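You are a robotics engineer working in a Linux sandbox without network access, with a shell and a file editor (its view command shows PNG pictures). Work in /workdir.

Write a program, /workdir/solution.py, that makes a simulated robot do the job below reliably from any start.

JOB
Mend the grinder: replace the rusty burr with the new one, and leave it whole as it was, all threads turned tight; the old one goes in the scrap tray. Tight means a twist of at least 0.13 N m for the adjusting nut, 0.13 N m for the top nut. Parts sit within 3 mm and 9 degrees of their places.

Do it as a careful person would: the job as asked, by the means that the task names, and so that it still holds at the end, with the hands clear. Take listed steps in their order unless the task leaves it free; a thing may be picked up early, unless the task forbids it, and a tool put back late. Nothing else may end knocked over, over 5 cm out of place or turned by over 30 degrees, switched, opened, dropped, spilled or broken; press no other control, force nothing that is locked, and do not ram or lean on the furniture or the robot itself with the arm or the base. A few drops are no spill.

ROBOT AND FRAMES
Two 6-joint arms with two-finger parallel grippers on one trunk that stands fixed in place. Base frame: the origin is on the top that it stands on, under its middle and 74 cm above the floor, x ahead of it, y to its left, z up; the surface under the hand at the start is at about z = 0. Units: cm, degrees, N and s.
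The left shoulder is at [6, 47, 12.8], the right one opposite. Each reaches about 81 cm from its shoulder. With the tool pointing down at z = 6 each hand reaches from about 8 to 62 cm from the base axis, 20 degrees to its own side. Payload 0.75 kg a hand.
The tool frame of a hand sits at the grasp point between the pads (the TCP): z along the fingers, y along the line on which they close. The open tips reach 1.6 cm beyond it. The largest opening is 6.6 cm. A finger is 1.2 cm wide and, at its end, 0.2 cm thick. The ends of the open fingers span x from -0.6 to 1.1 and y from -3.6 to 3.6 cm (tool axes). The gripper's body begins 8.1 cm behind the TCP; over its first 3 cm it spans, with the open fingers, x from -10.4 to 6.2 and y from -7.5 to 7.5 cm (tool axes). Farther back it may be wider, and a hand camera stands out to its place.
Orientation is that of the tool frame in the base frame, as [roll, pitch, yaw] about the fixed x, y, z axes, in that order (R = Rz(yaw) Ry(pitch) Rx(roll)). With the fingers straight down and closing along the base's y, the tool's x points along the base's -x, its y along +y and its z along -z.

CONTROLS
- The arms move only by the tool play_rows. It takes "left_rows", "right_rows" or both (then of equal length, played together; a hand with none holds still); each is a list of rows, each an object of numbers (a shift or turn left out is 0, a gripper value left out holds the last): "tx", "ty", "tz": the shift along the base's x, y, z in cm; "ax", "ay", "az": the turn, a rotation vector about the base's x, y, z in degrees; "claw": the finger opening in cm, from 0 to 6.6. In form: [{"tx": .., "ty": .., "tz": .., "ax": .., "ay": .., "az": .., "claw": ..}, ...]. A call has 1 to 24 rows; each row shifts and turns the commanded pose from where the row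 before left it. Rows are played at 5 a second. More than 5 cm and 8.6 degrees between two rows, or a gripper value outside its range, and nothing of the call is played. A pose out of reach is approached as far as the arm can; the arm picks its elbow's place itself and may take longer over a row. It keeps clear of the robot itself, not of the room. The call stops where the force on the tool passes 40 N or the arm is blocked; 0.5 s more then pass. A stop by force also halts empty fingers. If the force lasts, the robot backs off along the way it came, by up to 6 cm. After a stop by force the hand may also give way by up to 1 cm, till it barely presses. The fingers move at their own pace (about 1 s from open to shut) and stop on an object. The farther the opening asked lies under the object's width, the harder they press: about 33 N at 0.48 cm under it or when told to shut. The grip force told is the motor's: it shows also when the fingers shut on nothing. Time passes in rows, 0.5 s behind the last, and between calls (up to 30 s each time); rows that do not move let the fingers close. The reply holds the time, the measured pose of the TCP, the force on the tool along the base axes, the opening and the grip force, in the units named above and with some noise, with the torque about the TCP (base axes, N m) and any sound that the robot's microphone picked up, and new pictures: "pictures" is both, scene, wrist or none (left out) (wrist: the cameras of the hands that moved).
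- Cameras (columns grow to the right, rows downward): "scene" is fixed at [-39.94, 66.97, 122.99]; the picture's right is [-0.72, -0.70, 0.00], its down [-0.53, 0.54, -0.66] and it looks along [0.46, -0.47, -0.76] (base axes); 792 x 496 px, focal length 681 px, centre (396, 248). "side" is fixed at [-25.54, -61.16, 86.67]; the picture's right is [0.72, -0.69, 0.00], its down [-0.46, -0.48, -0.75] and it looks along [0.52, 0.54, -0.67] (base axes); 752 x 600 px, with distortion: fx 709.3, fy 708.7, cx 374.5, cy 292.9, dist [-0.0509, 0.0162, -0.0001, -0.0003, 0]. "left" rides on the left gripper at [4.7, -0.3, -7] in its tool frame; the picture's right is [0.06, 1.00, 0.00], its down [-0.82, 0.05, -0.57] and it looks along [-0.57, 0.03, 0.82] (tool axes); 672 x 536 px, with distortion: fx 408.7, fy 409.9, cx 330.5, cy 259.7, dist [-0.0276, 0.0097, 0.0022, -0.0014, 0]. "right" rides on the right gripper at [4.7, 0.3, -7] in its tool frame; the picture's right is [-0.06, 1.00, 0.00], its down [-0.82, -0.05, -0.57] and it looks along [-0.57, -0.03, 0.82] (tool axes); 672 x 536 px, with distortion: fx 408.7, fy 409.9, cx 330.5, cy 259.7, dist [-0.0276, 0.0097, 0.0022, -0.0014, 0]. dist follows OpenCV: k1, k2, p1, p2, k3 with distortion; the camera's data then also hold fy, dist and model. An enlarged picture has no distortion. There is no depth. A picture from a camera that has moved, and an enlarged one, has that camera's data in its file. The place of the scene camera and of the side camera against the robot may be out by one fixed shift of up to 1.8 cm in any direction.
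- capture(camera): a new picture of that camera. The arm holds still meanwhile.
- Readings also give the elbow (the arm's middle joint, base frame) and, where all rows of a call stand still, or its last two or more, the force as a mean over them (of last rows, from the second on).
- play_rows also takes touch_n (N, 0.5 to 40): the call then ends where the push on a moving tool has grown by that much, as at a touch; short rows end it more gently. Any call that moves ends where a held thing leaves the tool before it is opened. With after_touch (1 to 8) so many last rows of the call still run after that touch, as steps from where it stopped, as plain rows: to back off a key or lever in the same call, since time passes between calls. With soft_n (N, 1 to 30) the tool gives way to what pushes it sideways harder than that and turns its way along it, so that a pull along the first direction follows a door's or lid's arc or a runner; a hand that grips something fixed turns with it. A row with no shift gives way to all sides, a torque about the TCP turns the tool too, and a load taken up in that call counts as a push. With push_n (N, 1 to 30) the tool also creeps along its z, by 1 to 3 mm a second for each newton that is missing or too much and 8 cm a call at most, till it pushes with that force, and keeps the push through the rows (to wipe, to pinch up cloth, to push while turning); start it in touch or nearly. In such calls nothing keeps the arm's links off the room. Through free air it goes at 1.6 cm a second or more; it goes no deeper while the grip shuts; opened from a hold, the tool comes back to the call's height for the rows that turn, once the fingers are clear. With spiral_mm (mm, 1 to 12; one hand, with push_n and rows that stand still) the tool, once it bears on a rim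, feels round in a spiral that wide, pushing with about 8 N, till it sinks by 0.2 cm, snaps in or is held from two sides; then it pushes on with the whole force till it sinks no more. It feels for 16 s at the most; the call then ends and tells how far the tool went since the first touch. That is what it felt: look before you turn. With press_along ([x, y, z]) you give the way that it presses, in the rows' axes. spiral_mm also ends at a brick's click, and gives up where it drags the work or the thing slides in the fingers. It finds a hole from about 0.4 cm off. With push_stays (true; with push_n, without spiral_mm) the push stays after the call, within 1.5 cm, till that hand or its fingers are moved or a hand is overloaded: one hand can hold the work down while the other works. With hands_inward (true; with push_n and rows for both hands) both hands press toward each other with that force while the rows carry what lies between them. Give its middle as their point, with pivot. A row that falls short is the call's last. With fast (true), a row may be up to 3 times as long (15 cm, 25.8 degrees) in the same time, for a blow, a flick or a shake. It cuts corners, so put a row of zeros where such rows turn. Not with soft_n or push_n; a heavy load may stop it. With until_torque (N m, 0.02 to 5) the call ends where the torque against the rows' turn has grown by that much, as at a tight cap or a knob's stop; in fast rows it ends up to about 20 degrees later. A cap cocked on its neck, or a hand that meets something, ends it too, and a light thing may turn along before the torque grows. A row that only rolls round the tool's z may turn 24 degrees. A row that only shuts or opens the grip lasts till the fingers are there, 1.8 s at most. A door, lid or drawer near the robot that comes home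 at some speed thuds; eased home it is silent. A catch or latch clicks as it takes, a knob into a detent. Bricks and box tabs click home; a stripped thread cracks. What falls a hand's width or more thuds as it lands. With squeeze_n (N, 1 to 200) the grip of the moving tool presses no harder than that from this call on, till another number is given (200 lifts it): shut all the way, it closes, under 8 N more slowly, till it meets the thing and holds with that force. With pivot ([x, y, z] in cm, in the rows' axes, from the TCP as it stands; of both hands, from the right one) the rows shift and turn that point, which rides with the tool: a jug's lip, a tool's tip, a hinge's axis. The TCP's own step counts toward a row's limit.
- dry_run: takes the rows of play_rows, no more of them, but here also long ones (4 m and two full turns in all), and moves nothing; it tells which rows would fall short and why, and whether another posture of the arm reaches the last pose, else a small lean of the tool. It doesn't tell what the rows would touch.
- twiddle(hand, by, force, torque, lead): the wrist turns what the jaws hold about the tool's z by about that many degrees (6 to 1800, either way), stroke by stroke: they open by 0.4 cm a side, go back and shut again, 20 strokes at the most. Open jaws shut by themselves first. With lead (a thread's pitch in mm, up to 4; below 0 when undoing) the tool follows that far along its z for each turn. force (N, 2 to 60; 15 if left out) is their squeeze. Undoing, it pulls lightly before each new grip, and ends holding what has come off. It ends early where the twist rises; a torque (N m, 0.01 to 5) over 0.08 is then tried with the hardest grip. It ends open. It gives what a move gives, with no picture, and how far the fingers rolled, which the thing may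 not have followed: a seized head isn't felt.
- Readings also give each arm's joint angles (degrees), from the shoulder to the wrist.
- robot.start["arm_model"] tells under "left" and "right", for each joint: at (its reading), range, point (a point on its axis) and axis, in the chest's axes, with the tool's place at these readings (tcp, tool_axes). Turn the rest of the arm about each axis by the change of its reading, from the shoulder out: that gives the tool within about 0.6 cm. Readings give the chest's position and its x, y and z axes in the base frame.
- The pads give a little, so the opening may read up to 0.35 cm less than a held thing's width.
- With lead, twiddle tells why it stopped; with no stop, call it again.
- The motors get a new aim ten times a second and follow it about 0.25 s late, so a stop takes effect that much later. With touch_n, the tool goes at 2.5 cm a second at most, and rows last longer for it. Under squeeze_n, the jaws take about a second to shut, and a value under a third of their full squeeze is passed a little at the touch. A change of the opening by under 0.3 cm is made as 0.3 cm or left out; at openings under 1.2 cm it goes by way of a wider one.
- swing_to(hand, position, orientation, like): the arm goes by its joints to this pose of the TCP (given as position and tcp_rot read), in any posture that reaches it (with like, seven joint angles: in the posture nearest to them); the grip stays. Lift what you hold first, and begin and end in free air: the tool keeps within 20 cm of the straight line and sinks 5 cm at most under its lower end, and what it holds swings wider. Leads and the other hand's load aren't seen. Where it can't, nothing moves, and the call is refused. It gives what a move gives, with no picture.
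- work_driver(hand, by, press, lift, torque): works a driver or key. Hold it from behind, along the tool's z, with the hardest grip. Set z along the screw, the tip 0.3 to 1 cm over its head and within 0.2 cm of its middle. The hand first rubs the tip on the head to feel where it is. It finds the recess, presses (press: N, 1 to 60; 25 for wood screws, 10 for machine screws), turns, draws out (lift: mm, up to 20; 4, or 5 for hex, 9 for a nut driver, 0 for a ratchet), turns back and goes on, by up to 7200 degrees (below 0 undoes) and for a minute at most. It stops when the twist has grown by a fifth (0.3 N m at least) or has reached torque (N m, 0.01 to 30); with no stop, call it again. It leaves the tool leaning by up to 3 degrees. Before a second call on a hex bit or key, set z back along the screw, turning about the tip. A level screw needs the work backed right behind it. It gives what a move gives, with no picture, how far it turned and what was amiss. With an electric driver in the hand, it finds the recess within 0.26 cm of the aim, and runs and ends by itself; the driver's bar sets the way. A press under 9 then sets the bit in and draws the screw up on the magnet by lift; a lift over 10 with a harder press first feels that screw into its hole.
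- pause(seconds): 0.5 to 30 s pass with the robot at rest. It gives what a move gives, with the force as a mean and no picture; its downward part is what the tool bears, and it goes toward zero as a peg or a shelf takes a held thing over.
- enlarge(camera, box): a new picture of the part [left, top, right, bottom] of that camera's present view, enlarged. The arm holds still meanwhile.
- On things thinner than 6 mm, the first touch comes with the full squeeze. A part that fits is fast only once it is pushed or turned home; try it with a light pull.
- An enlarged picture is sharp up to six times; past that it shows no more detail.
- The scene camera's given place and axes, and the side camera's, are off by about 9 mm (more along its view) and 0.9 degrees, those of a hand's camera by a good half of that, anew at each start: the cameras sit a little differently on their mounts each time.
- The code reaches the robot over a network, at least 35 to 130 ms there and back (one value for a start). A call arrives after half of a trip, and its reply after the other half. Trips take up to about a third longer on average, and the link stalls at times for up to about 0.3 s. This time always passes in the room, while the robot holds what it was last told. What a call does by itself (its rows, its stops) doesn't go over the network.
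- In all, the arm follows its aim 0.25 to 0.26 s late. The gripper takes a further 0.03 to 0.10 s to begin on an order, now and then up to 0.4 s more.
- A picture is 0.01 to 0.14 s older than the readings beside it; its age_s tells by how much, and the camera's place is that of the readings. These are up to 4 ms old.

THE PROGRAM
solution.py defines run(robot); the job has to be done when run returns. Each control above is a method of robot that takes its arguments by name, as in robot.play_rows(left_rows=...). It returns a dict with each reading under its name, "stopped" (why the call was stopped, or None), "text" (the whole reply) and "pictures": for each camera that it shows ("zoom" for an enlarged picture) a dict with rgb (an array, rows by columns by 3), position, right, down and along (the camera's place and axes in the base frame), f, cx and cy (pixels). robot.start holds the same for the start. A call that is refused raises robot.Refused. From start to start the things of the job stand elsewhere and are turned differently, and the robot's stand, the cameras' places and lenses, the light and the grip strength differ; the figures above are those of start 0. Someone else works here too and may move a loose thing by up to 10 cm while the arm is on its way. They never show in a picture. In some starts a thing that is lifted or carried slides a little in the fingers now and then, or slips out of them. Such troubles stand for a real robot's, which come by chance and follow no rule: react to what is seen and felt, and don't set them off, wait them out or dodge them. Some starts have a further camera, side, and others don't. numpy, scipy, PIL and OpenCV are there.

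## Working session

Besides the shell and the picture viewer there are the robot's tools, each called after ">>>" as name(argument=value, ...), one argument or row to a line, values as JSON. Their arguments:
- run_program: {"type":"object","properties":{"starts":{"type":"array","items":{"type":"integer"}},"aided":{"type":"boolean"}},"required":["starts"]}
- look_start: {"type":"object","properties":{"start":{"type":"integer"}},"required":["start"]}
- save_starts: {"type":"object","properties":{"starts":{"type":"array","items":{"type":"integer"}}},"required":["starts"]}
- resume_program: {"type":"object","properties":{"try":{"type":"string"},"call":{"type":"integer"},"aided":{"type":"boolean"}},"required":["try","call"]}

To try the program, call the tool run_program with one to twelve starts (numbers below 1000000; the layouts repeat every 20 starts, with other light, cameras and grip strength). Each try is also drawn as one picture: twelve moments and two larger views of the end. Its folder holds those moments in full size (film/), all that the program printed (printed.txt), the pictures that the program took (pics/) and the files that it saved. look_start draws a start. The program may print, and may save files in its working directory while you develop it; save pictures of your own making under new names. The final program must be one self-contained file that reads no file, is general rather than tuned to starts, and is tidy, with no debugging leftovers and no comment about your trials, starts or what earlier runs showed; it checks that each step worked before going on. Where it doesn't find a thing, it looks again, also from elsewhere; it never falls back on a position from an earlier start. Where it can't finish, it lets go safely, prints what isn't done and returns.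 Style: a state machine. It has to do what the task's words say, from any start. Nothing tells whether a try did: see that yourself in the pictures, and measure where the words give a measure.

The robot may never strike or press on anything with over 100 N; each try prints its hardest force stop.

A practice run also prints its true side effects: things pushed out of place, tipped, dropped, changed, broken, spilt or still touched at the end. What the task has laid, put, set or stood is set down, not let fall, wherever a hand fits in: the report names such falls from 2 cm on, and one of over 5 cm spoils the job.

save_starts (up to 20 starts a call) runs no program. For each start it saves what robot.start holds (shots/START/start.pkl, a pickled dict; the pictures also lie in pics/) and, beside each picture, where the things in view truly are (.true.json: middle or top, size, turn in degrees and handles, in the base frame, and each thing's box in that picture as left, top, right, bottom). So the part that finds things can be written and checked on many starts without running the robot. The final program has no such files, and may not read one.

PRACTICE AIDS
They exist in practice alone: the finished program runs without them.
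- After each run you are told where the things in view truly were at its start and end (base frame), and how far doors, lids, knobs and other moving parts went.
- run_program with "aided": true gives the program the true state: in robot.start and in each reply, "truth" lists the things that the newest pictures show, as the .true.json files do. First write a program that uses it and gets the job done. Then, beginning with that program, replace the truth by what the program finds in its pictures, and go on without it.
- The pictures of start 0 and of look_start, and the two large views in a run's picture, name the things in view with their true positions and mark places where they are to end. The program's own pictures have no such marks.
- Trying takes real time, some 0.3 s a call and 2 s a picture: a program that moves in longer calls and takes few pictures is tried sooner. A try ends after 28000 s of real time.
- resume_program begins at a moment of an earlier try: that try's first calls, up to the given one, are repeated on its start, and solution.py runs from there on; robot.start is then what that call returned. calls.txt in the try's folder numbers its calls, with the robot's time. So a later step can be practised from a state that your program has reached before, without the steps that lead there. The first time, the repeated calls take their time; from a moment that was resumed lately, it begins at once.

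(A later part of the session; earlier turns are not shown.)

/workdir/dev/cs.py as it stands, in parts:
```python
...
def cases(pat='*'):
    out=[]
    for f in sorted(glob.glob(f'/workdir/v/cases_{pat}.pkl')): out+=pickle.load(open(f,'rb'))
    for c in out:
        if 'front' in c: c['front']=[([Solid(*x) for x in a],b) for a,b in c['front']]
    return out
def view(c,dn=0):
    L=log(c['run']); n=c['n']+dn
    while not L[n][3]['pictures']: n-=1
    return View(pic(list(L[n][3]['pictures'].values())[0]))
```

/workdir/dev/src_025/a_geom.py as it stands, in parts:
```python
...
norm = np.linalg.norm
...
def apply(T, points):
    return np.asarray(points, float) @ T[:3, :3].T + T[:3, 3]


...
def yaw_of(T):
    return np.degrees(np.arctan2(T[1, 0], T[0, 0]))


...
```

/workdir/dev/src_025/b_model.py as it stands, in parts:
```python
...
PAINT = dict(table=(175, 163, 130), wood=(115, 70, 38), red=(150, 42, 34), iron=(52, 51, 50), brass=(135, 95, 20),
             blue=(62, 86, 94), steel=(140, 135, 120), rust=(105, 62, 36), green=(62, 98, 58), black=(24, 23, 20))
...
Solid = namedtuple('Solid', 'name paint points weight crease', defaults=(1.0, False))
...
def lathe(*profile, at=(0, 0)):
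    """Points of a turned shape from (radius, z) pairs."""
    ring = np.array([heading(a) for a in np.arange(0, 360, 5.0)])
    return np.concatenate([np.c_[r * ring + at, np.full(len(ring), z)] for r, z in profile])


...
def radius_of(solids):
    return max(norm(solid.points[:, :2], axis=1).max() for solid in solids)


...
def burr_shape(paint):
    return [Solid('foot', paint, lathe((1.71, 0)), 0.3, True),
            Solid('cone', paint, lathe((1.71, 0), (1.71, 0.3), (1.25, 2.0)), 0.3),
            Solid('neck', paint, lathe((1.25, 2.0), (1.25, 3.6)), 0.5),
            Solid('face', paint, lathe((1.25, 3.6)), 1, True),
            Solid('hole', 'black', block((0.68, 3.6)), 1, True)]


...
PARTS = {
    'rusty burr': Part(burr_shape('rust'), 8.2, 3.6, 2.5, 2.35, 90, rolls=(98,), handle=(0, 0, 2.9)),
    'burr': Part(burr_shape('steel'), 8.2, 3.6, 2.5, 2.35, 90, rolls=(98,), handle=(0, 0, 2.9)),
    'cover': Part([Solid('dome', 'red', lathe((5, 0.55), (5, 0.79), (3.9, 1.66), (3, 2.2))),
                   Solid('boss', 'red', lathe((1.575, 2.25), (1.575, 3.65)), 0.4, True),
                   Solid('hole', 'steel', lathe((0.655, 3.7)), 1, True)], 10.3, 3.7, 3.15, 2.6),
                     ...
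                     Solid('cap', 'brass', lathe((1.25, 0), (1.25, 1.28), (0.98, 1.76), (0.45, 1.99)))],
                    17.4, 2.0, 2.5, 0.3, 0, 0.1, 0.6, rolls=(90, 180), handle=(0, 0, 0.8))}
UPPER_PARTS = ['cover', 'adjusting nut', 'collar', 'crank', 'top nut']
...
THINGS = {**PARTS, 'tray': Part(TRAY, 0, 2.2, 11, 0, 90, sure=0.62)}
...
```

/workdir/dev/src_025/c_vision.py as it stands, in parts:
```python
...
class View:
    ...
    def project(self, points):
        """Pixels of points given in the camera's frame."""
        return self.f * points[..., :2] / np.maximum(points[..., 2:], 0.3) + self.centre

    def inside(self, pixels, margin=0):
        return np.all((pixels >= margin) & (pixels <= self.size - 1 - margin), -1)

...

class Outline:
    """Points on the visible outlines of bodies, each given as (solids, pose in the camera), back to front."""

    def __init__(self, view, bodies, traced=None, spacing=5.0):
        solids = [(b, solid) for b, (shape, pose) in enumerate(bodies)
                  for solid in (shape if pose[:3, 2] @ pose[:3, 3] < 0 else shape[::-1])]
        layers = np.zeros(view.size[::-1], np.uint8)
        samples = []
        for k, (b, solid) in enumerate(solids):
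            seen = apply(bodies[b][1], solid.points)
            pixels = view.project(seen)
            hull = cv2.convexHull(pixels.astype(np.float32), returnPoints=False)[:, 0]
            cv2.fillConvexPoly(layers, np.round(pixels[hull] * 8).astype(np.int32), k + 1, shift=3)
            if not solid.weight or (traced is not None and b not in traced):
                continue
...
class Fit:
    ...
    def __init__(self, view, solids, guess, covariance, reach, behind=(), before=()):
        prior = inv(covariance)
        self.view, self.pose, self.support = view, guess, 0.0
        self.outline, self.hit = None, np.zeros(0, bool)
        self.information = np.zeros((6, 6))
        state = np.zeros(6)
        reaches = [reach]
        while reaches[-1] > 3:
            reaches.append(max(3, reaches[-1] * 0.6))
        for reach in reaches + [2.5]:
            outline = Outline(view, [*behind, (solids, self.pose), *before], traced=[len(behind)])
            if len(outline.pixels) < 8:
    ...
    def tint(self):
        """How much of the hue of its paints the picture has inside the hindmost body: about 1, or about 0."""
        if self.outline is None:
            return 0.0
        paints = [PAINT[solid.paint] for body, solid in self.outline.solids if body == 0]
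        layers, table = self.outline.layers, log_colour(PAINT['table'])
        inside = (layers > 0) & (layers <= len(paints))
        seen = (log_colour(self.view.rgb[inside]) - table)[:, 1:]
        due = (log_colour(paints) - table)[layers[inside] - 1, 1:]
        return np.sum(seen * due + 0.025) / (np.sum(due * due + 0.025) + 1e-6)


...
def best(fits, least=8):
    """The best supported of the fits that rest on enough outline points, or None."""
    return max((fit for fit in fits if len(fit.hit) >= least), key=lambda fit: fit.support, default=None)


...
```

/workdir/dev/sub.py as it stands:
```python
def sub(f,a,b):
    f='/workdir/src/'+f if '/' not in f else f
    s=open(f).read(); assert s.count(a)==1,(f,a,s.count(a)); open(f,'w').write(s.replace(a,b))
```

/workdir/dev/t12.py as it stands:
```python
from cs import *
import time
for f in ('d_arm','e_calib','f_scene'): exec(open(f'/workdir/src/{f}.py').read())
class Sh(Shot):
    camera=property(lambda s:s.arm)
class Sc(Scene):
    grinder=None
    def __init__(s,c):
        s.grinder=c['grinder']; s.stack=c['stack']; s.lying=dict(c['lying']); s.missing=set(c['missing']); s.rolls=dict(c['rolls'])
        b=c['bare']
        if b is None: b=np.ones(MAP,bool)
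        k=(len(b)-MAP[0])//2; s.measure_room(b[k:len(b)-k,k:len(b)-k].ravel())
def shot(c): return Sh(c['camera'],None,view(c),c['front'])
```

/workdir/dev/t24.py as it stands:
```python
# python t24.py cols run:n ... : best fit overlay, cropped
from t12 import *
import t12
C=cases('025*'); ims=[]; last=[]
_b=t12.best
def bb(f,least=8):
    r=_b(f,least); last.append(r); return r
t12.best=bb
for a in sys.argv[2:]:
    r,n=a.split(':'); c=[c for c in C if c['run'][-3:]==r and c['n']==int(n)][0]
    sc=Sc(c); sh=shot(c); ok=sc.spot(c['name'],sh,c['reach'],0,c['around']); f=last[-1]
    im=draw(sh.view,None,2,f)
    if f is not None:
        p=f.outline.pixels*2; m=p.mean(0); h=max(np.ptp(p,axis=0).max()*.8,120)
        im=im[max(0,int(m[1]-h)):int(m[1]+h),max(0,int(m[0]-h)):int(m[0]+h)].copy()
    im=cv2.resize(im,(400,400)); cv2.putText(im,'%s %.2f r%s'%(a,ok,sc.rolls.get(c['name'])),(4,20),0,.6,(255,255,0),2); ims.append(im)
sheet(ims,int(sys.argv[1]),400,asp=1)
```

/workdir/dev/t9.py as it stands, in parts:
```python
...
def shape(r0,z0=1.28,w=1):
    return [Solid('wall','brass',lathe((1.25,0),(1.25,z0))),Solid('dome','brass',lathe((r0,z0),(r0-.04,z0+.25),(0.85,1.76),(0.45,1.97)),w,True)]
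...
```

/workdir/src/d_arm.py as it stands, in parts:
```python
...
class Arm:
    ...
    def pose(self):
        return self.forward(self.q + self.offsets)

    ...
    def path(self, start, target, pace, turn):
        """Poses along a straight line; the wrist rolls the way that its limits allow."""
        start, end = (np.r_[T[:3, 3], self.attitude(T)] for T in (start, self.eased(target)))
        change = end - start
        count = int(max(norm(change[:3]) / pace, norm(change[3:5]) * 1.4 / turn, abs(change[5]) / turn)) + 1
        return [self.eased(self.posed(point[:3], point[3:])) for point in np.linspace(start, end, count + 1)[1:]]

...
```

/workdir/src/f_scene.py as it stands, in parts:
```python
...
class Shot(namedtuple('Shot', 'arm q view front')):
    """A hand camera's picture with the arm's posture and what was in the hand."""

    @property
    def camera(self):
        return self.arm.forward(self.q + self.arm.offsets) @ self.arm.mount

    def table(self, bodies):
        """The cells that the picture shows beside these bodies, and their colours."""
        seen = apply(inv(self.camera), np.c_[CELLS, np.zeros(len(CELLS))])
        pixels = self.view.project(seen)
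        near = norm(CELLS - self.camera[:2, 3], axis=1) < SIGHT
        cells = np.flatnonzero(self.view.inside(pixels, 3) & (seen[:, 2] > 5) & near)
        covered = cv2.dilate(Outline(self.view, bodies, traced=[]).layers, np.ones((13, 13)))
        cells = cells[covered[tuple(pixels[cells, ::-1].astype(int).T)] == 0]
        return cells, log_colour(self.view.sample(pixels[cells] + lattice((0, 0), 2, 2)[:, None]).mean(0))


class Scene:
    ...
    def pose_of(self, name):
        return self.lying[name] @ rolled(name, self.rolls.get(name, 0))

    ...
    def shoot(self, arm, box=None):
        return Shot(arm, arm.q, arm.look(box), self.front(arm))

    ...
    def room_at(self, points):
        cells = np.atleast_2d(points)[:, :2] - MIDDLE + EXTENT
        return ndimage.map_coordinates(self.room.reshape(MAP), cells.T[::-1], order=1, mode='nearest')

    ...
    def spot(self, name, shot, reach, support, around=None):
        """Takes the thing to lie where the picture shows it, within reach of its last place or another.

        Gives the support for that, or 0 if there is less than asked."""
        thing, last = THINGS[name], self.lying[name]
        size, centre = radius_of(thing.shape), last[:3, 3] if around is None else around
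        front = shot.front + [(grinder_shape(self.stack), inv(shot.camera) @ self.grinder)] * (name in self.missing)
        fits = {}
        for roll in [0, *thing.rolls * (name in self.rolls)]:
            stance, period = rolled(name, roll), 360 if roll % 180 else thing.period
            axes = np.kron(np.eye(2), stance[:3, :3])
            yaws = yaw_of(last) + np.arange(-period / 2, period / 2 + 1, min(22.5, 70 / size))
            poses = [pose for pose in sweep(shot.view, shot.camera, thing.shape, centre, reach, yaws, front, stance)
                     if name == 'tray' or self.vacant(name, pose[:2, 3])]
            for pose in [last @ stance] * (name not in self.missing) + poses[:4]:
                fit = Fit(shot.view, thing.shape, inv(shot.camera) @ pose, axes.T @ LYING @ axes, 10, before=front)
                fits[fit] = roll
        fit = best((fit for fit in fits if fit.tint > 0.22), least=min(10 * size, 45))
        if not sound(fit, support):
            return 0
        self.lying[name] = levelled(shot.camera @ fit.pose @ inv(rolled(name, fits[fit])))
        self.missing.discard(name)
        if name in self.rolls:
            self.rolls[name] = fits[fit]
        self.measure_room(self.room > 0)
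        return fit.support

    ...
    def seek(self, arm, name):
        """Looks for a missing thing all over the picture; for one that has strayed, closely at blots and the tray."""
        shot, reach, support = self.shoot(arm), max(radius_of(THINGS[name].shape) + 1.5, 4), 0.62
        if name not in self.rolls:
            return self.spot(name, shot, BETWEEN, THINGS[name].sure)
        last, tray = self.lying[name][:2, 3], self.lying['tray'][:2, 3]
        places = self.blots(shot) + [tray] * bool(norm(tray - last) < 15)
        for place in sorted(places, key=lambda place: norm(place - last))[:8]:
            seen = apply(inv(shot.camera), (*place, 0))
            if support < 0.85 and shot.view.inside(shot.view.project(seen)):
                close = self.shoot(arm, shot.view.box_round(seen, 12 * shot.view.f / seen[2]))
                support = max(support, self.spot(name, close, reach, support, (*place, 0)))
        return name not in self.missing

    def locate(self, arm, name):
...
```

View /workdir/v/a.jpg

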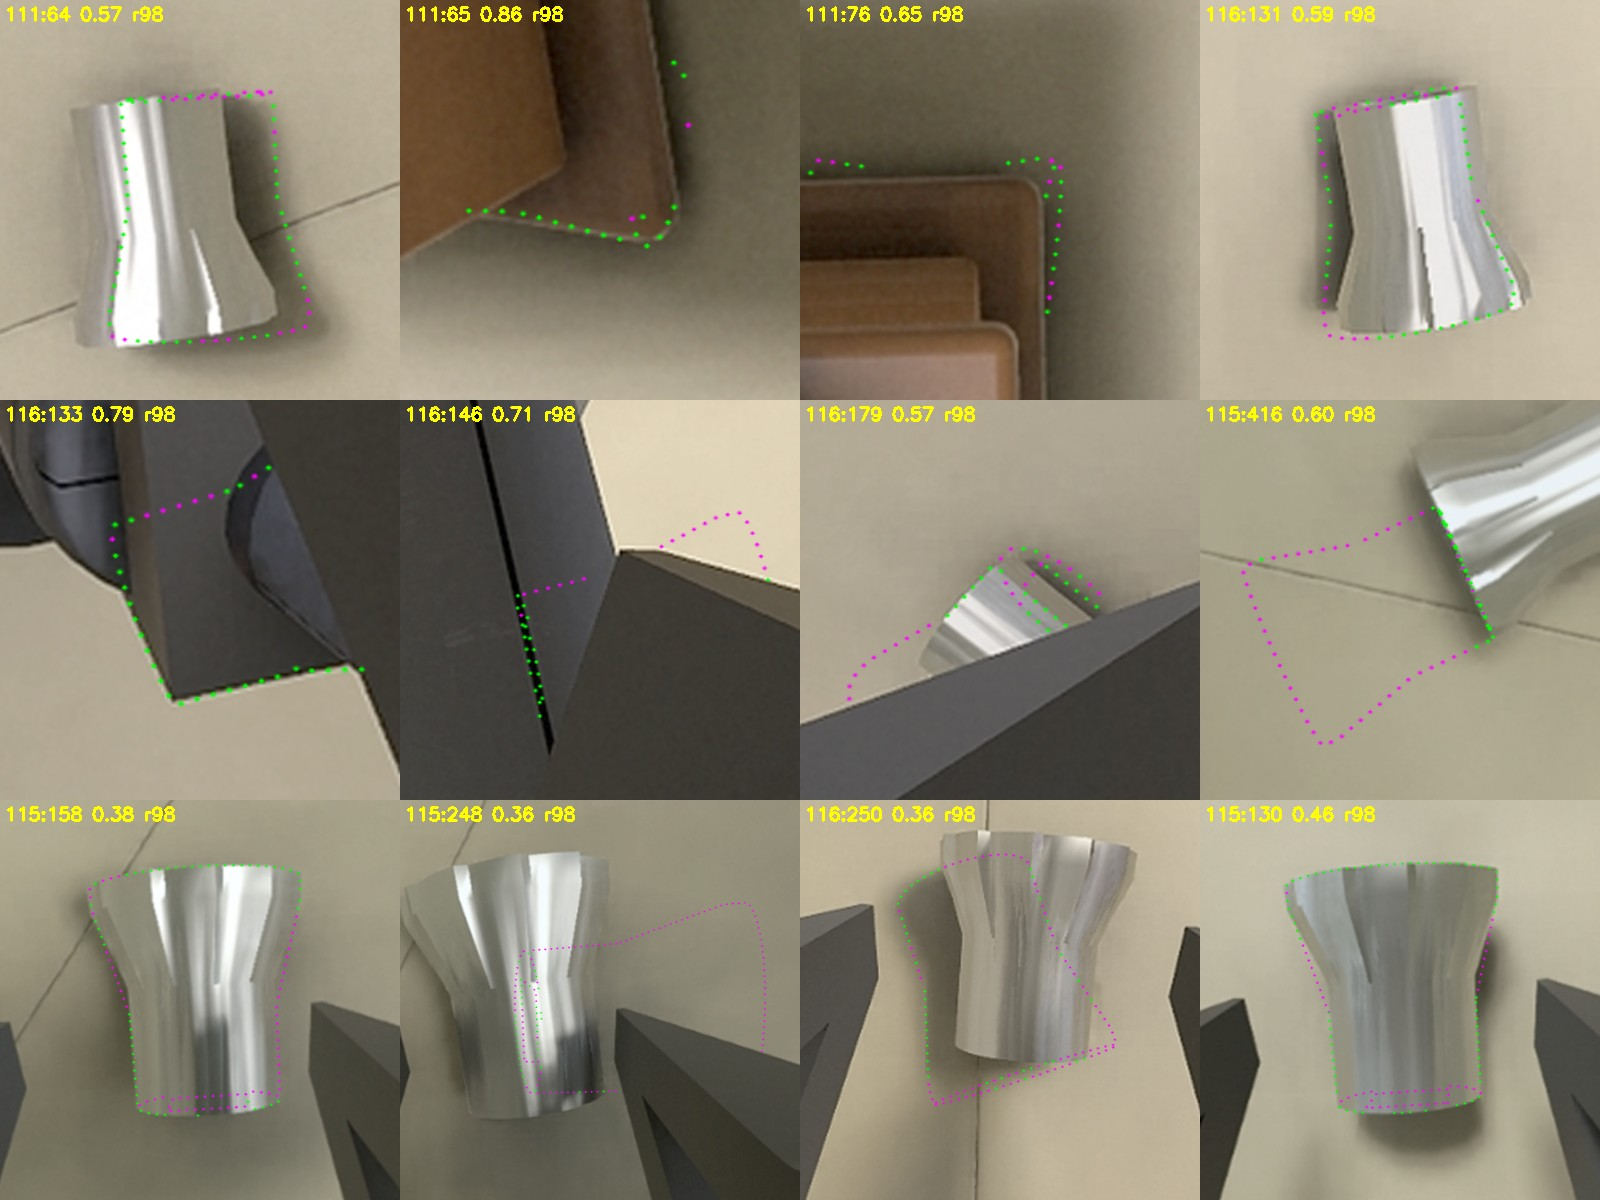

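```bash
cd /workdir && python - <<'E'
import sys,re; sys.path.insert(0,'dev')
from sub import sub
sub('c_vision.py','''        solids = [(b, solid) for b, (shape, pose) in enumerate(bodies)
                  for solid in (shape if pose[:3, 2] @ pose[:3, 3] < 0 else shape[::-1])]
''','''        solids = [(b, solid) for b, body in enumerate(bodies) for solid in back_to_front(*body)]
''')
sub('c_vision.py','''class Outline:
''','''def back_to_front(shape, pose):
    """The solids of a body with that pose in the camera. Its level faces do not show from the side."""
    elevation = -pose[:3, 2] @ pose[:3, 3] / norm(pose[:3, 3])
    shown = [solid for solid in shape if np.ptp(solid.points[:, 2]) or not -0.2 < elevation < 0.5]
    return shown if elevation > 0 else shown[::-1]


class Outline:
''')
sub('b_model.py','''lathe((1.71, 0), (1.71, 0.3), (1.25, 2.0)), 0.3),
            Solid('neck', paint, lathe((1.25, 2.0), (1.25, 3.6)), 0.5),''','''lathe((1.71, 0), (1.71, 0.3), (1.25, 1.75)), 0.3),
            Solid('neck', paint, lathe((1.25, 1.75), (1.25, 3.6)), 0.5),''')
sub('f_scene.py','''        fit = best((fit for fit in fits if fit.tint > 0.22), least=min(10 * size, 45))
''','''        shown = 0.75 * (around is not None)
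        fit = best((fit for fit in fits if fit.tint > 0.22 and fit.shown > shown), least=min(10 * size, 45))
''')
sub('c_vision.py','''        self.view, self.pose, self.support = view, guess, 0.0
''','''        self.view, self.solids, self.pose, self.support = view, solids, guess, 0.0
''')
sub('c_vision.py','''    @property
    def tint(self):''','''    @property
    def shown(self):
        """The share of the outline that nothing hides."""
        return len(self.hit) / (len(Outline(self.view, [(self.solids, self.pose)]).pixels) + 1)

    @property
    def tint(self):''')
sub('c_vision.py','''        paints = [PAINT[solid.paint] for body, solid in self.outline.solids if body == 0]
''','''        paints = [PAINT[solid.paint] for solid in self.solids]
''')
sub('c_vision.py','''the picture has inside the hindmost body: about 1''','''the picture has inside the body: about 1''')
E
cat > dev/t25.py <<'E'
# re-run strayed cases: python t25.py name [runpat]
from t12 import *
for c in cases(sys.argv[2] if len(sys.argv)>2 else '025*'):
    if c['name']!=sys.argv[1] or c['name'] not in c['rolls'] or c['reach']==12: continue
    t=c['truth']; sc=Sc(c); at=np.array(c['around'][:2]) if c['around'] else c['last'][:2,3]
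    if sc.room_at(at)[0]<2 or not t: continue
    mid=lambda:apply(sc.pose_of(c['name']),(0,0,PARTS[c['name']].height/2) if c['name']!='crank' else (4.2,0,1.85))[:2]
    true=norm(at-t['centre'][:2])<(4 if c['name']!='crank' else 9)
    ok=sc.spot(c['name'],shot(c),c['reach'],0,c['around'])
    print(c['run'][-3:],c['n'],'S' if c['around'] else 'L','T' if true else 'F','%.2f>%.2f'%(c['ok'],ok),*(['r%d/%d d%.1f'%(sc.rolls[c['name']],t['tilt'],norm(mid()-t['centre'][:2])),'y%.0f'%yaw_of(sc.lying[c['name']])] if true else []))
E
cd dev; cat ../v/h?.txt | grep ^025; python t25.py burr | paste - - - -
```

```text
025_start115 109
025_start111 71
025_start116 74
111 64 S T 0.00>0.76 r98/99 d0.6 y-105	111 65 S F 0.86>0.00	111 76 S F 0.65>0.00	111 87 S F 0.00>0.00
111 88 S F 0.00>0.00	111 93 S F 0.00>0.26	111 94 S F 0.94>0.58	115 72 S T 0.92>0.95 r98/99 d0.0 y-32
115 78 L T 0.61>0.61 r98/99 d0.1 y-33	115 84 L T 0.62>0.62 r98/99 d0.1 y-33	115 125 S T 0.89>0.94 r98/99 d0.5 y84	115 130 L T 0.46>0.94 r98/99 d0.3 y84
115 135 L T 0.45>0.78 r98/99 d0.3 y84	115 153 S T 0.75>0.86 r98/99 d0.4 y-143	115 158 L T 0.00>0.68 r98/99 d0.2 y-143	115 191 S T 0.72>0.81 r98/99 d0.5 y-143
115 197 L T 0.44>0.73 r98/99 d0.2 y-143	115 204 L T 0.00>0.89 r98/99 d0.2 y-143	115 237 S T 0.81>0.85 r98/99 d0.4 y-143	115 242 L T 0.42>0.88 r98/99 d0.2 y-143
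115 248 L T 0.00>0.49 r98/99 d0.2 y-146	115 285 S T 0.68>0.67 r98/99 d0.7 y33	115 290 L T 0.44>0.69 r98/99 d0.2 y-143	115 297 L T 0.44>0.85 r98/99 d0.1 y-143
115 303 L T 0.00>0.67 r98/99 d0.2 y-144	115 336 S T 0.75>0.85 r98/99 d0.4 y-144	115 342 L T 0.00>0.64 r98/99 d0.2 y-145	115 376 S T 0.78>0.83 r98/99 d0.3 y-144
115 381 L T 0.00>0.75 r98/99 d0.3 y-144	115 416 S T 0.00>0.59 r98/99 d0.3 y-145	115 420 S T 0.69>0.83 r98/99 d0.4 y-144	115 426 L T 0.00>0.70 r98/99 d0.3 y-145
115 460 S T 0.73>0.77 r98/99 d0.5 y-146	115 466 L T 0.00>0.68 r98/99 d0.3 y-145	115 500 S T 0.79>0.83 r98/99 d0.2 y-144	115 505 L T 0.00>0.81 r98/99 d0.3 y-145
116 63 S T 0.78>0.72 r98/99 d0.7 y-20	116 64 S F 0.00>0.36	116 69 L T 0.58>0.58 r98/99 d0.6 y-15	116 108 L T 0.57>0.57 r98/99 d0.5 y-15
116 113 L T 0.60>0.62 r98/99 d0.6 y-15	116 131 S T 0.00>0.75 r98/99 d0.9 y-7	116 133 S F 0.79>0.60	116 146 S F 0.71>0.37
116 165 S F 0.00>0.18	116 166 S F 0.00>0.41	116 174 S F 0.00>0.20	116 179 S T 0.00>0.00 r98/99 d19.6 y-146
116 180 S F 0.00>0.20	116 184 S F 0.00>0.44	116 185 S T 0.86>0.97 r98/99 d0.5 y-7	116 190 L T 0.67>0.68 r98/99 d0.5 y-8
116 195 L T 0.58>0.59 r98/99 d0.5 y-8	116 245 S T 0.66>0.97 r98/99 d0.8 y178	116 250 L T 0.00>0.89 r98/99 d0.6 y178	116 282 S T 0.86>0.97 r98/99 d0.9 y178
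116 288 L T 0.49>0.91 r98/99 d0.6 y178	116 295 L T 0.50>0.81 r98/99 d0.6 y178	116 325 S T 1.00>0.99 r0/0 d0.6 y37	116 330 L T 0.96>0.96 r0/0 d0.5 y37
116 335 L T 0.85>0.86 r0/0 d0.5 y37			
```

```bash
cd /workdir && python - <<'E'
import sys,re; sys.path.insert(0,'dev')
from sub import sub
sub('c_vision.py','''        paints = [PAINT[solid.paint] for solid in self.solids]
''','''        paints = [PAINT[solid.paint] for body, solid in self.outline.solids if body == 0]
''')
sub('c_vision.py','''the picture has inside the body: about 1''','''the picture has inside the hindmost body: about 1''')
E
cd dev; sleep 300; cat ../v/h?.txt | grep ^025; python t25.py "top nut" | paste - - - -
```

```text
025_start115 109
025_start111 71
025_start116 74
025_start112 155
025_start106 17
111 465 S T 0.79>0.74 r90/90 d0.3 y72	111 466 S F 0.94>1.00	112 545 S F 0.69>0.00	112 556 S F 0.86>0.00
112 567 S F 0.00>0.00	112 572 S F 0.00>0.00	112 573 S F 0.00>0.00	112 574 S F 0.00>0.00
112 575 S F 0.00>0.00	112 579 S F 0.00>0.00	112 580 S F 0.00>0.00	112 584 S F 0.00>0.00
112 585 S F 0.00>0.00	112 590 S F 0.00>0.00	112 592 S F 0.00>0.00	112 598 S F 0.00>0.00
112 599 S F 0.00>0.00	112 603 S F 0.00>0.00	112 608 S F 0.69>0.00	112 619 S F 0.00>0.00
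112 620 S F 0.00>0.00	112 621 S F 0.00>0.00	112 622 S F 0.00>0.00	112 626 S F 0.85>0.00
112 627 S F 0.00>0.67	112 638 S F 0.00>0.00	112 642 S F 0.00>0.00	112 648 S F 1.00>0.00
112 659 S F 0.00>0.00	112 664 S F 0.00>0.00	112 665 S F 0.00>0.00	112 666 S F 0.00>0.00
112 667 S F 0.00>0.00	112 668 S F 0.00>0.00	112 672 S F 0.00>0.00	112 673 S F 0.00>0.00
112 677 S F 0.00>0.00	112 678 S F 0.00>0.00	112 679 S F 0.00>0.00	112 684 S F 0.00>0.00
112 685 S F 0.00>0.00	112 692 S F 0.00>0.00	112 696 S F 0.00>0.00	112 701 S F 0.67>0.00
112 712 S F 0.00>0.00	112 713 S F 0.00>0.00	112 714 S F 0.00>0.00	112 715 S F 0.00>0.00
112 716 S F 0.00>0.00	112 717 S F 0.00>0.00	112 718 S F 0.00>0.00	112 722 S F 0.75>0.00
112 723 S F 0.00>0.62	112 734 S F 0.00>0.00	112 738 S F 0.00>0.00	112 743 S F 0.00>0.00
112 744 S F 0.00>0.00	112 745 S F 0.00>0.00	112 746 S F 0.00>0.00	112 747 S F 0.00>0.00
112 751 S F 0.00>0.00	112 755 S F 0.00>0.00	112 756 S F 0.00>0.00	112 761 S F 0.00>0.00
112 762 S F 0.00>0.00	112 768 S F 0.83>0.00	112 769 S F 0.00>0.68	112 780 S F 0.00>0.00
112 785 S F 0.00>0.00	112 786 S F 0.00>0.00	112 787 S F 0.00>0.00	112 788 S F 0.00>0.00
112 789 S F 0.00>0.00	112 790 S F 0.00>0.00	112 791 S F 0.00>0.00	112 795 S F 0.00>0.00
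112 796 S F 0.00>0.00	112 800 S F 0.00>0.00	112 801 S F 0.00>0.00	112 802 S F 0.00>0.00
112 807 S F 0.00>0.00	112 808 S F 0.00>0.00	112 809 S F 0.00>0.00	112 816 S F 0.00>0.00
112 820 S F 0.00>0.00	112 825 S F 0.00>0.00	112 829 S F 0.81>0.00	112 830 S F 0.00>0.68
115 718 S F 0.00>0.00	115 719 S T 0.87>0.83 r90/90 d0.2 y62	115 725 L T 0.72>0.74 r90/90 d0.2 y66	115 732 L T 0.76>0.80 r90/90 d0.1 y66
115 754 S T 0.77>0.77 r90/125 d0.1 y-5	115 755 S F 0.00>0.52	115 757 S F 0.00>0.00	115 762 L T 0.64>0.64 r90/125 d0.1 y1
115 772 L T 0.53>0.53 r90/125 d0.5 y178	115 807 L T 0.62>0.62 r90/125 d0.4 y-89	115 814 L T 0.62>0.62 r90/125 d0.4 y-87	115 820 L T 0.53>0.53 r90/125 d0.1 y99
115 856 L T 0.60>0.60 r0/125 d0.3 y99	115 862 L T 0.69>0.69 r90/125 d0.7 y-157	115 869 L T 0.63>0.63 r90/125 d0.5 y-166	115 877 L T 0.57>0.57 r0/125 d0.3 y-166
115 912 L T 0.61>0.61 r0/125 d0.3 y-167	115 921 L T 0.00>0.42 r90/125 d0.5 y-74	115 955 S T 0.69>0.69 r0/125 d0.3 y-167	115 956 S F 0.00>0.41
115 961 L T 0.69>0.69 r90/125 d0.6 y-167	115 968 L T 0.64>0.64 r90/125 d0.2 y104	115 975 L T 0.62>0.62 r90/125 d0.3 y-98	115 981 L T 0.74>0.74 r90/125 d0.5 y-30
115 987 L T 0.55>0.55 r90/125 d0.2 y100	115 994 L T 0.64>0.64 r90/125 d0.3 y-100	115 1000 L T 0.75>0.75 r90/125 d0.6 y-33	115 1006 L T 0.62>0.62 r90/125 d0.2 y99
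115 1013 L T 0.60>0.60 r0/125 d0.3 y100	115 1019 L T 0.64>0.58 r0/125 d0.3 y100	115 1026 L T 0.57>0.57 r0/125 d0.3 y-153	115 1033 L T 0.63>0.63 r0/125 d0.4 y-152
115 1039 L T 0.00>0.41 r0/125 d0.4 y-154	115 1081 S F 0.00>0.00	115 1082 S T 0.85>0.85 r90/125 d0.4 y-104	115 1087 L T 0.79>0.79 r90/125 d0.4 y-41
115 1093 L T 0.60>0.60 r90/125 d0.4 y-88	115 1099 L T 0.64>0.64 r90/125 d0.4 y-87	115 1105 L T 0.54>0.53 r90/125 d0.3 y4	115 1139 L T 0.62>0.62 r90/125 d0.4 y-88
115 1145 L T 0.57>0.57 r90/125 d0.4 y-88	115 1154 L T 0.55>0.55 r90/125 d0.3 y3	115 1189 L T 0.65>0.65 r90/125 d0.1 y4	115 1195 L T 0.57>0.57 r0/125 d0.1 y6
116 480 S T 0.77>0.77 r0/180 d0.6 y-108	116 481 S F 0.86>0.86	116 486 L T 0.83>0.83 r180/180 d0.4 y-108	116 494 L T 0.75>0.75 r180/180 d0.5 y-102
116 511 S T 0.85>0.85 r90/90 d0.5 y44	116 512 S F 1.00>1.00	116 517 L T 0.76>0.79 r90/90 d0.2 y43	116 523 L T 0.95>0.95 r90/90 d0.3 y44
116 529 L T 0.72>0.72 r90/90 d0.3 y43	116 578 S T 0.77>0.68 r90/0 d0.2 y-62	116 579 S F 0.00>0.55	116 585 L T 0.82>0.82 r0/0 d0.3 y-45
116 591 L T 0.74>0.74 r0/0 d0.3 y-44	116 597 L T 0.72>0.72 r0/0 d0.2 y-45		
```

```bash
cd /workdir/dev; python t24.py 4 111:465 111:466 116:481 116:512 112:627 112:769 116:480 116:578 115:762 115:772 115:856 116:585
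```

```text
(no output)
```

View /workdir/v/a.jpg

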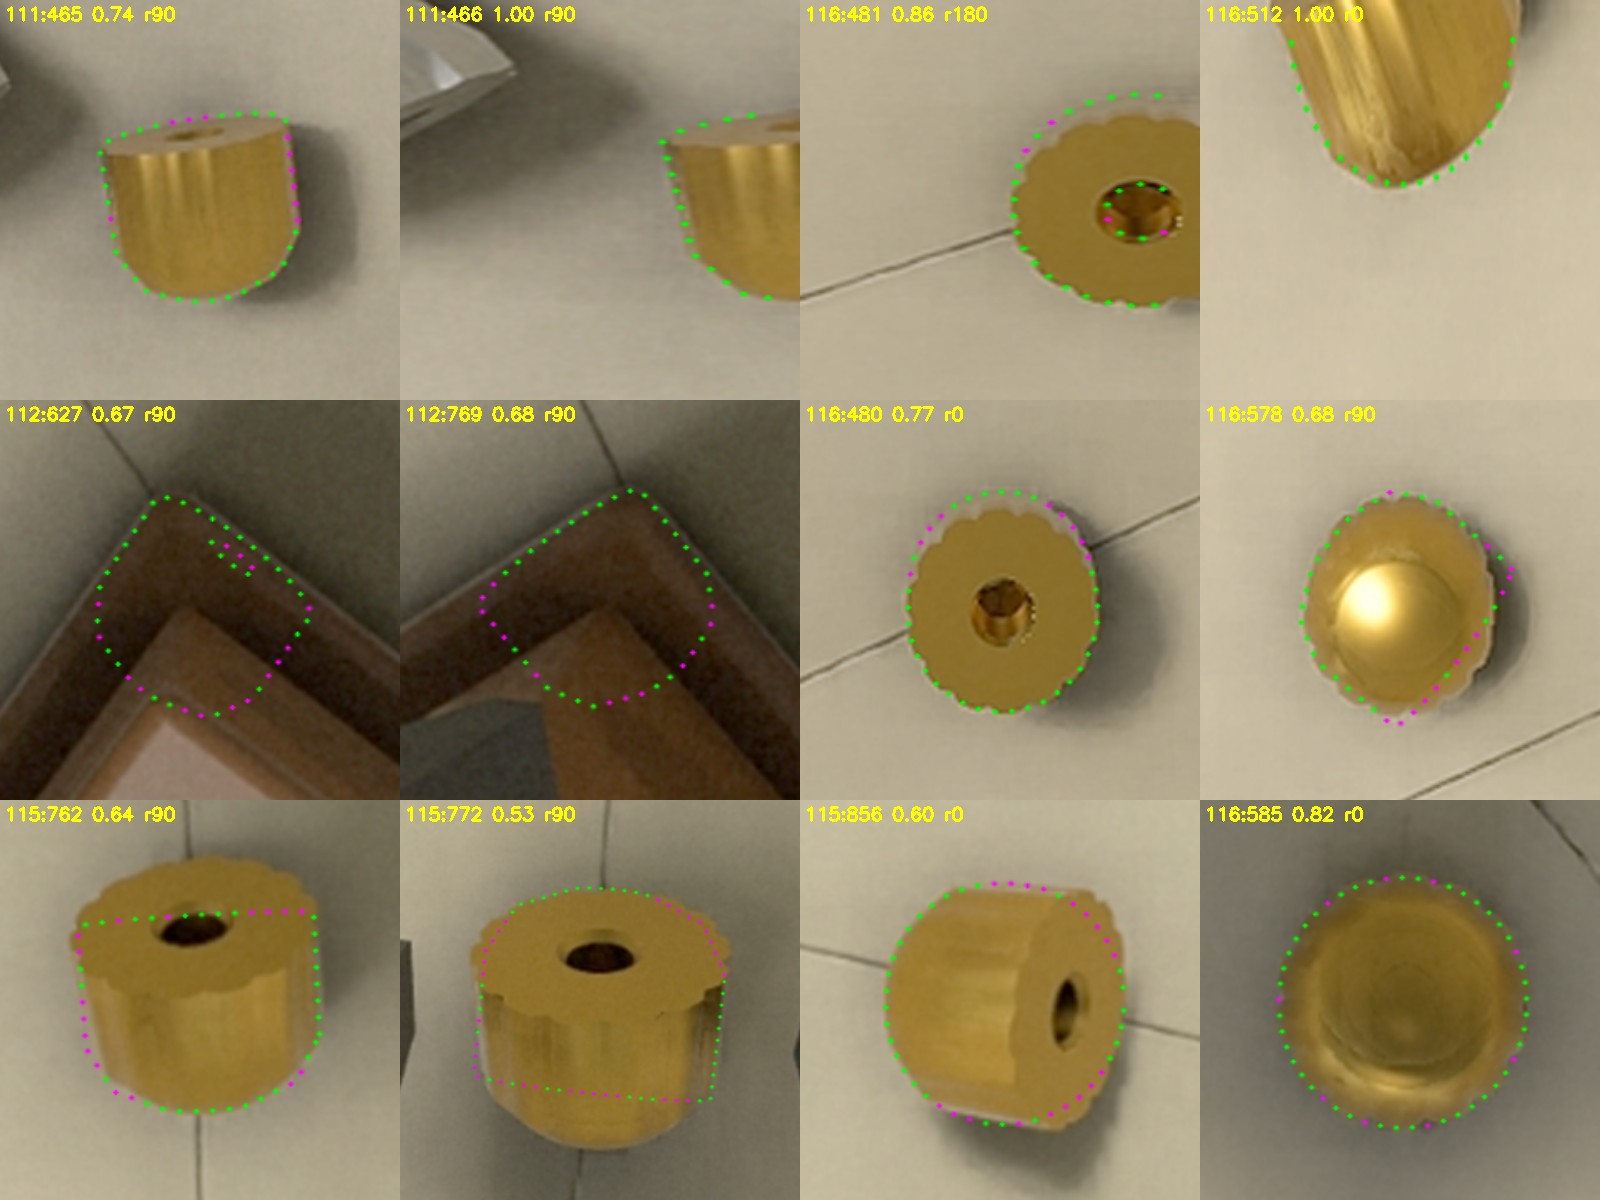

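```bash
cd /workdir && python - <<'E'
import sys,re; sys.path.insert(0,'dev')
from sub import sub
sub('f_scene.py','''        shot, reach, support = self.shoot(arm), max(radius_of(THINGS[name].shape) + 1.5, 4), 0.62
''','''        shot, reach = self.shoot(arm), max(radius_of(THINGS[name].shape) + 1.5, 4)
''')
sub('f_scene.py','''            if support < 0.85 and shot.view.inside(shot.view.project(seen)):
''','''            if shot.view.inside(shot.view.project(seen)):
''')
sub('f_scene.py','''                support = max(support, self.spot(name, close, reach, support, (*place, 0)))
        return name not in self.missing
''','''                if self.spot(name, close, reach, 0.62, (*place, 0)):
                    return True
        return False
''')
sub('b_model.py','rolls=(90, 180)','rolls=(90, 125, 180)')
E
cd dev; python t25.py "top nut" '025_start11[156]' | paste - - - - ; python t25.py crank | paste - - - -; cat allmock.sh ms.sh;  cat ../v/h?.txt | grep ^025
```

```text
111 465 S T 0.79>0.74 r90/90 d0.3 y72	111 466 S F 0.94>1.00	115 718 S F 0.00>0.00	115 719 S T 0.87>0.83 r90/90 d0.2 y62
115 725 L T 0.72>0.74 r90/90 d0.2 y66	115 732 L T 0.76>0.80 r90/90 d0.1 y66	115 754 S T 0.77>0.96 r125/125 d0.2 y10	115 755 S F 0.00>0.52
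115 757 S F 0.00>0.00	115 762 L T 0.64>0.83 r125/125 d0.1 y6	115 772 L T 0.53>0.67 r125/125 d0.1 y8	115 807 L T 0.62>0.79 r125/125 d0.2 y7
115 814 L T 0.62>0.80 r125/125 d0.1 y10	115 820 L T 0.53>0.59 r125/125 d0.2 y6	115 856 L T 0.60>0.66 r125/125 d0.2 y9	115 862 L T 0.69>0.69 r90/125 d0.7 y-157
115 869 L T 0.63>0.79 r125/125 d0.2 y7	115 877 L T 0.57>0.57 r0/125 d0.3 y-166	115 912 L T 0.61>0.61 r0/125 d0.3 y-167	115 921 L T 0.00>0.48 r125/125 d0.6 y128
115 955 S T 0.69>0.90 r125/125 d0.2 y3	115 956 S F 0.00>0.41	115 961 L T 0.69>0.78 r125/125 d0.1 y8	115 968 L T 0.64>0.86 r125/125 d0.2 y6
115 975 L T 0.62>0.72 r125/125 d0.2 y10	115 981 L T 0.74>0.74 r90/125 d0.5 y-30	115 987 L T 0.55>0.78 r125/125 d0.0 y10	115 994 L T 0.64>0.69 r125/125 d0.2 y13
115 1000 L T 0.75>0.75 r90/125 d0.6 y-33	115 1006 L T 0.62>0.72 r125/125 d0.0 y9	115 1013 L T 0.60>0.68 r125/125 d0.2 y8	115 1019 L T 0.64>0.58 r0/125 d0.3 y100
115 1026 L T 0.57>0.78 r125/125 d0.2 y9	115 1033 L T 0.63>0.63 r0/125 d0.4 y-152	115 1039 L T 0.00>0.45 r125/125 d0.7 y118	115 1081 S F 0.00>0.00
115 1082 S T 0.85>0.94 r125/125 d0.4 y6	115 1087 L T 0.79>0.87 r125/125 d0.1 y11	115 1093 L T 0.60>0.72 r125/125 d0.1 y7	115 1099 L T 0.64>0.76 r125/125 d0.1 y10
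115 1105 L T 0.54>0.67 r125/125 d0.2 y8	115 1139 L T 0.62>0.78 r125/125 d0.1 y11	115 1145 L T 0.57>0.78 r125/125 d0.1 y7	115 1154 L T 0.55>0.66 r125/125 d0.2 y8
115 1189 L T 0.65>0.78 r125/125 d0.1 y10	115 1195 L T 0.57>0.72 r125/125 d0.1 y10	116 480 S T 0.77>0.77 r0/180 d0.6 y-108	116 481 S F 0.86>0.86
116 486 L T 0.83>0.83 r180/180 d0.4 y-108	116 494 L T 0.75>0.75 r180/180 d0.5 y-102	116 511 S T 0.85>0.85 r90/90 d0.5 y44	116 512 S F 1.00>1.00
116 517 L T 0.76>0.79 r90/90 d0.2 y43	116 523 L T 0.95>0.95 r90/90 d0.3 y44	116 529 L T 0.72>0.72 r90/90 d0.3 y43	116 578 S T 0.77>0.86 r125/0 d0.6 y133
116 579 S F 0.00>0.55	116 585 L T 0.82>0.82 r0/0 d0.3 y-45	116 591 L T 0.74>0.74 r0/0 d0.3 y-44	116 597 L T 0.72>0.72 r0/0 d0.2 y-45
111 729 S T 0.89>0.89 r86/88 d0.2 y-107	111 734 L T 0.71>0.65 r86/88 d0.1 y-107	111 740 L T 0.71>0.71 r86/88 d0.2 y-107	111 762 S T 0.00>0.61 r86/88 d0.4 y-74
111 763 S T 0.00>0.58 r86/88 d0.4 y-74	111 767 S F 0.00>0.26	111 773 S T 0.83>0.83 r86/88 d0.2 y-72	111 774 S T 0.00>0.83 r86/88 d0.2 y-72
111 776 S F 0.00>0.80	111 778 S F 0.00>0.79	111 783 L T 0.47>0.50 r-86/88 d7.5 y130	111 789 L T 0.45>0.45 r86/88 d0.2 y-72
111 818 S T 0.75>0.75 r0/0 d0.3 y-43	111 820 S F 0.00>0.25	111 826 L T 0.91>0.91 r0/0 d0.2 y-43	111 832 L T 0.84>0.84 r0/0 d0.1 y-43
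115 1271 S T 0.90>0.90 r86/88 d0.2 y-142	115 1276 L T 0.78>0.77 r86/88 d0.1 y-143	115 1282 L T 0.67>0.68 r86/88 d0.2 y-143	115 1298 S T 0.00>0.48 r86/88 d1.0 y-103
115 1299 S F 0.00>0.00	115 1303 S T 0.00>0.26 r-86/88 d1.6 y-118	115 1304 S F 0.00>0.00	115 1305 S F 0.00>0.00
115 1306 S F 0.00>0.51	115 1310 S T 0.95>0.94 r86/88 d0.2 y-103	115 1316 L T 0.83>0.79 r86/88 d0.1 y-103	115 1322 L T 0.76>0.76 r86/88 d0.1 y-103
115 1350 S T 0.77>0.77 r0/0 d0.2 y-43	115 1355 L T 0.90>0.90 r0/0 d0.2 y-44	115 1361 L T 0.88>0.88 r0/0 d0.2 y-44	116 668 S T 0.75>0.75 r86/88 d0.5 y75
116 669 S F 0.00>0.65	116 674 L T 0.75>0.72 r86/88 d0.4 y74	116 713 L T 0.70>0.70 r86/88 d0.3 y74	116 719 L T 0.57>0.57 r86/88 d0.3 y74
116 740 S T 0.90>0.88 r86/88 d0.4 y-93	116 745 L T 0.80>0.78 r86/88 d0.3 y-94	116 751 L T 0.66>0.66 r86/88 d0.3 y-93	116 778 S T 0.68>0.68 r0/0 d0.5 y89
116 779 S F 0.00>0.20	116 785 L T 0.93>0.93 r0/0 d0.4 y89	116 791 L T 0.87>0.87 r0/0 d0.4 y89	
cd /workdir; mkdir -p v/mock
for s in "$@"; do echo $s; done | xargs -P2 -I{} sh -c 'timeout 900 python dev/mock.py {} > v/mock/{}.txt 2>&1'
cd /workdir; for s in "$@"; do echo "$s: $(grep -h "^park\|^pick_up.* burr\|^scrap" v/mock/$s.txt | sed -E 's/^(..)[a-z_]* +(.)[a-z]* +(...)[a-z ]*t=.*\[ *(-?[0-9]+)[.0-9]* +(-?[0-9]+).*tilt (.*)/\1\2:\3(\4,\5)\6/' | head -12 | tr '\n' ' ')"; grep -h "Trouble\|!!\|Error\|Not done" v/mock/$s.txt | head -3 | cut -c1-100; grep -c END v/mock/$s.txt | grep 0; done
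025_start115 109
025_start111 71
025_start116 74
025_start112 155
025_start106 17
```

```bash
cd /workdir && pkill -f harv2; time bash dev/allmock.sh 0 9; bash dev/ms.sh 0 9; tail -3 v/mock/0.txt
```

```text
0: pal:top(2,17)1 pal:cra(10,23)0 pal:col(2,25)0 pal:adj(16,31)0 pal:cov(30,-3)0 pal:rus(30,5)0 pir:rus(30,5)1 scr:rus(15,-13)0 pil:bur(11,-3)0 
   !! leaflet 0 [30.28  5.65  5.76] t=486
   !! leaflet 1 [30.28  5.65  6.56] t=495
9: pal:top(2,13)0 pal:cra(22,33)0 pal:col(4,23)0 pal:adj(12,29)0 pal:cov(16,-4)0 pal:rus(26,1)0 pir:rus(26,1)0 scr:rus(24,-20)0 pil:bur(30,-7)8 
inspect   right top nut       t=1077 cpu= 0.6 [16.2  7.6 17.4] roll -0 tilt 0
The grinder is whole with its new burr, both nuts are tight, and the rusty burr is in the tray.
END calls 1108 pics 163 sim 1081 real 66 troubles 0 {'adjusting nut': -17, 'top nut': -18}
real	1m6.889s
user	2m5.621s
sys	0m0.907s
```

```bash
cd /workdir && grep -n -i -B1 -A6 "leaf" dev/mock.py | head -90; grep -n -B3 -A3 '!!' v/mock/0.txt
```

```text
14-        s.P['burr']=upright(*T['burr']['centre'][:2],0,T['burr']['yaw']); s.P['tray']=upright(*T['boxmill scrap']['top'][:2],0,T['boxmill scrap']['yaw'])
15:        l=T.get('leaflet',dict(centre=[55,25],yaw=-90)); s.L=upright(*l['centre'][:2],0,l['yaw'])
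16:        s.leaf=Solid('leaf','white',apply(s.L,[(x,y,z) for x in(-21,21) for y,z in((-9.6,0),(9.6,0),(2,26.5))])); PAINT['white']=(200,200,195)
17:        s.leafpts=apply(s.L,[(x,-9.6+11.6*t,26.5*t) for x in np.linspace(-21,21,22) for t in np.linspace(0,1,14)])
18-        s.A={k:Arm(s,k) for k in('left','right')}; s.t=0; s.calls=0; s.pics=0; s.held=None; s.tw=0; s.warned=set(); s.wind={}
19-        for a in s.A.values():
20-            a.offsets=s.rng.normal(0,[.8,1,1.3,2,1.7,2.5]); a.nominal=a.mount; a.mount=a.mount@frame(s.rng.normal(0,.3,3),s.rng.normal(0,.3,3)); a.cmd=a.forward(a.aim); a.f=0; a.gf=0
21-    def axis(s,k): return norm((s.P[k]-s.G)[:2,3])<1
22-    def floor(s,k):
23-        p=inv(s.G)@s.P[k]; e=norm(p[:2,3]); part=PARTS[k]
--
77-                    s.P[k]=a.pose@s.held[2]
78:            B=a.balls(a.pose,a.opening); gap=(norm(B[:,None,:3]-s.leafpts,axis=2).min(1)-B[:,3]).min()
79:            if s.held and s.held[0] is a: gap=min(gap,cKDTree(s.leafpts).query(np.concatenate([x.points for x in placed(PARTS[s.held[1]].shape,s.P[s.held[1]])]))[0].min())
80:            if gap<1.5: s.warn('leaflet %d'%gap,a.pose[:3,3])
81-            C=[b.balls(b.pose,b.opening) for b in s.A.values() if b is not a][0]; gap=(norm(B[:,None,:3]-C[:,:3],axis=2)-B[:,3:]-C[:,3]).min()
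82-            if gap<2: s.warn('arms %d'%gap,a.pose[:3,3])
83-        return s.reply()
84-    def dry_run(s,left_rows=None,right_rows=None):
85-        a=copy(s.A['left' if left_rows else 'right']); ok=all(s.step(a,w) for w in left_rows or right_rows)
86-        return dict(text='ok' if ok else 'would fall short')
--
93-        for n,z in st.items(): g+=placed(PARTS[n].shape,s.P[n])+(placed(shaft_above(z+PARTS[n].height),s.G) if n!='top nut' else [])
94:        bodies=[[s.leaf],placed(TRAY,s.P['tray'])]+[sorted(placed(PARTS[n].shape,s.P[n]),key=lambda x:x.points[:,2].max().round(3)) for n in PARTS if n not in st and s.P[n][2,3]<3]+[TRUNK[:2],g]
95-        bodies+=[placed(PARTS[n].shape,s.P[n]) for n in PARTS if n not in st and s.P[n][2,3]>=3]+[placed(fingers(a.opening),a.pose)]
96-        for b in bodies:
97-            for x in b:
98-                p=apply(C,x.points)
99-                if p[:,2].max()<.5: continue
100-                u=cv2.convexHull((f*p[:,:2]/np.maximum(p[:,2:],.3)+c-.5).clip(-2e4,2e4).astype(np.float32))[:,0]
12-lift_off  left  cover         t= 430 cpu= 0.8 [16.19  7.64 19.63] roll -2 tilt 0
13-park      left  cover         t= 445 cpu= 1.3 [30.19 -3.97  0.  ] roll -11 tilt 0
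14-lift_off  left  rusty burr    t= 481 cpu= 1.0 [16.19  7.64 19.57] roll -2 tilt 0
15:   !! leaflet 0 [30.28  5.65  5.76] t=486
16:   !! leaflet 1 [30.28  5.65  6.56] t=495
17-park      left  rusty burr    t= 495 cpu= 2.4 [30.22  5.92  0.  ] roll -16 tilt 0
18-pick_up   right rusty burr    t= 516 cpu= 3.0 [30.25  5.98  3.  ] roll -111 tilt 1
19-scrap     right rusty burr    t= 535 cpu= 1.6 [ 15.   -13.22   0.4 ] roll -1 tilt 0
```

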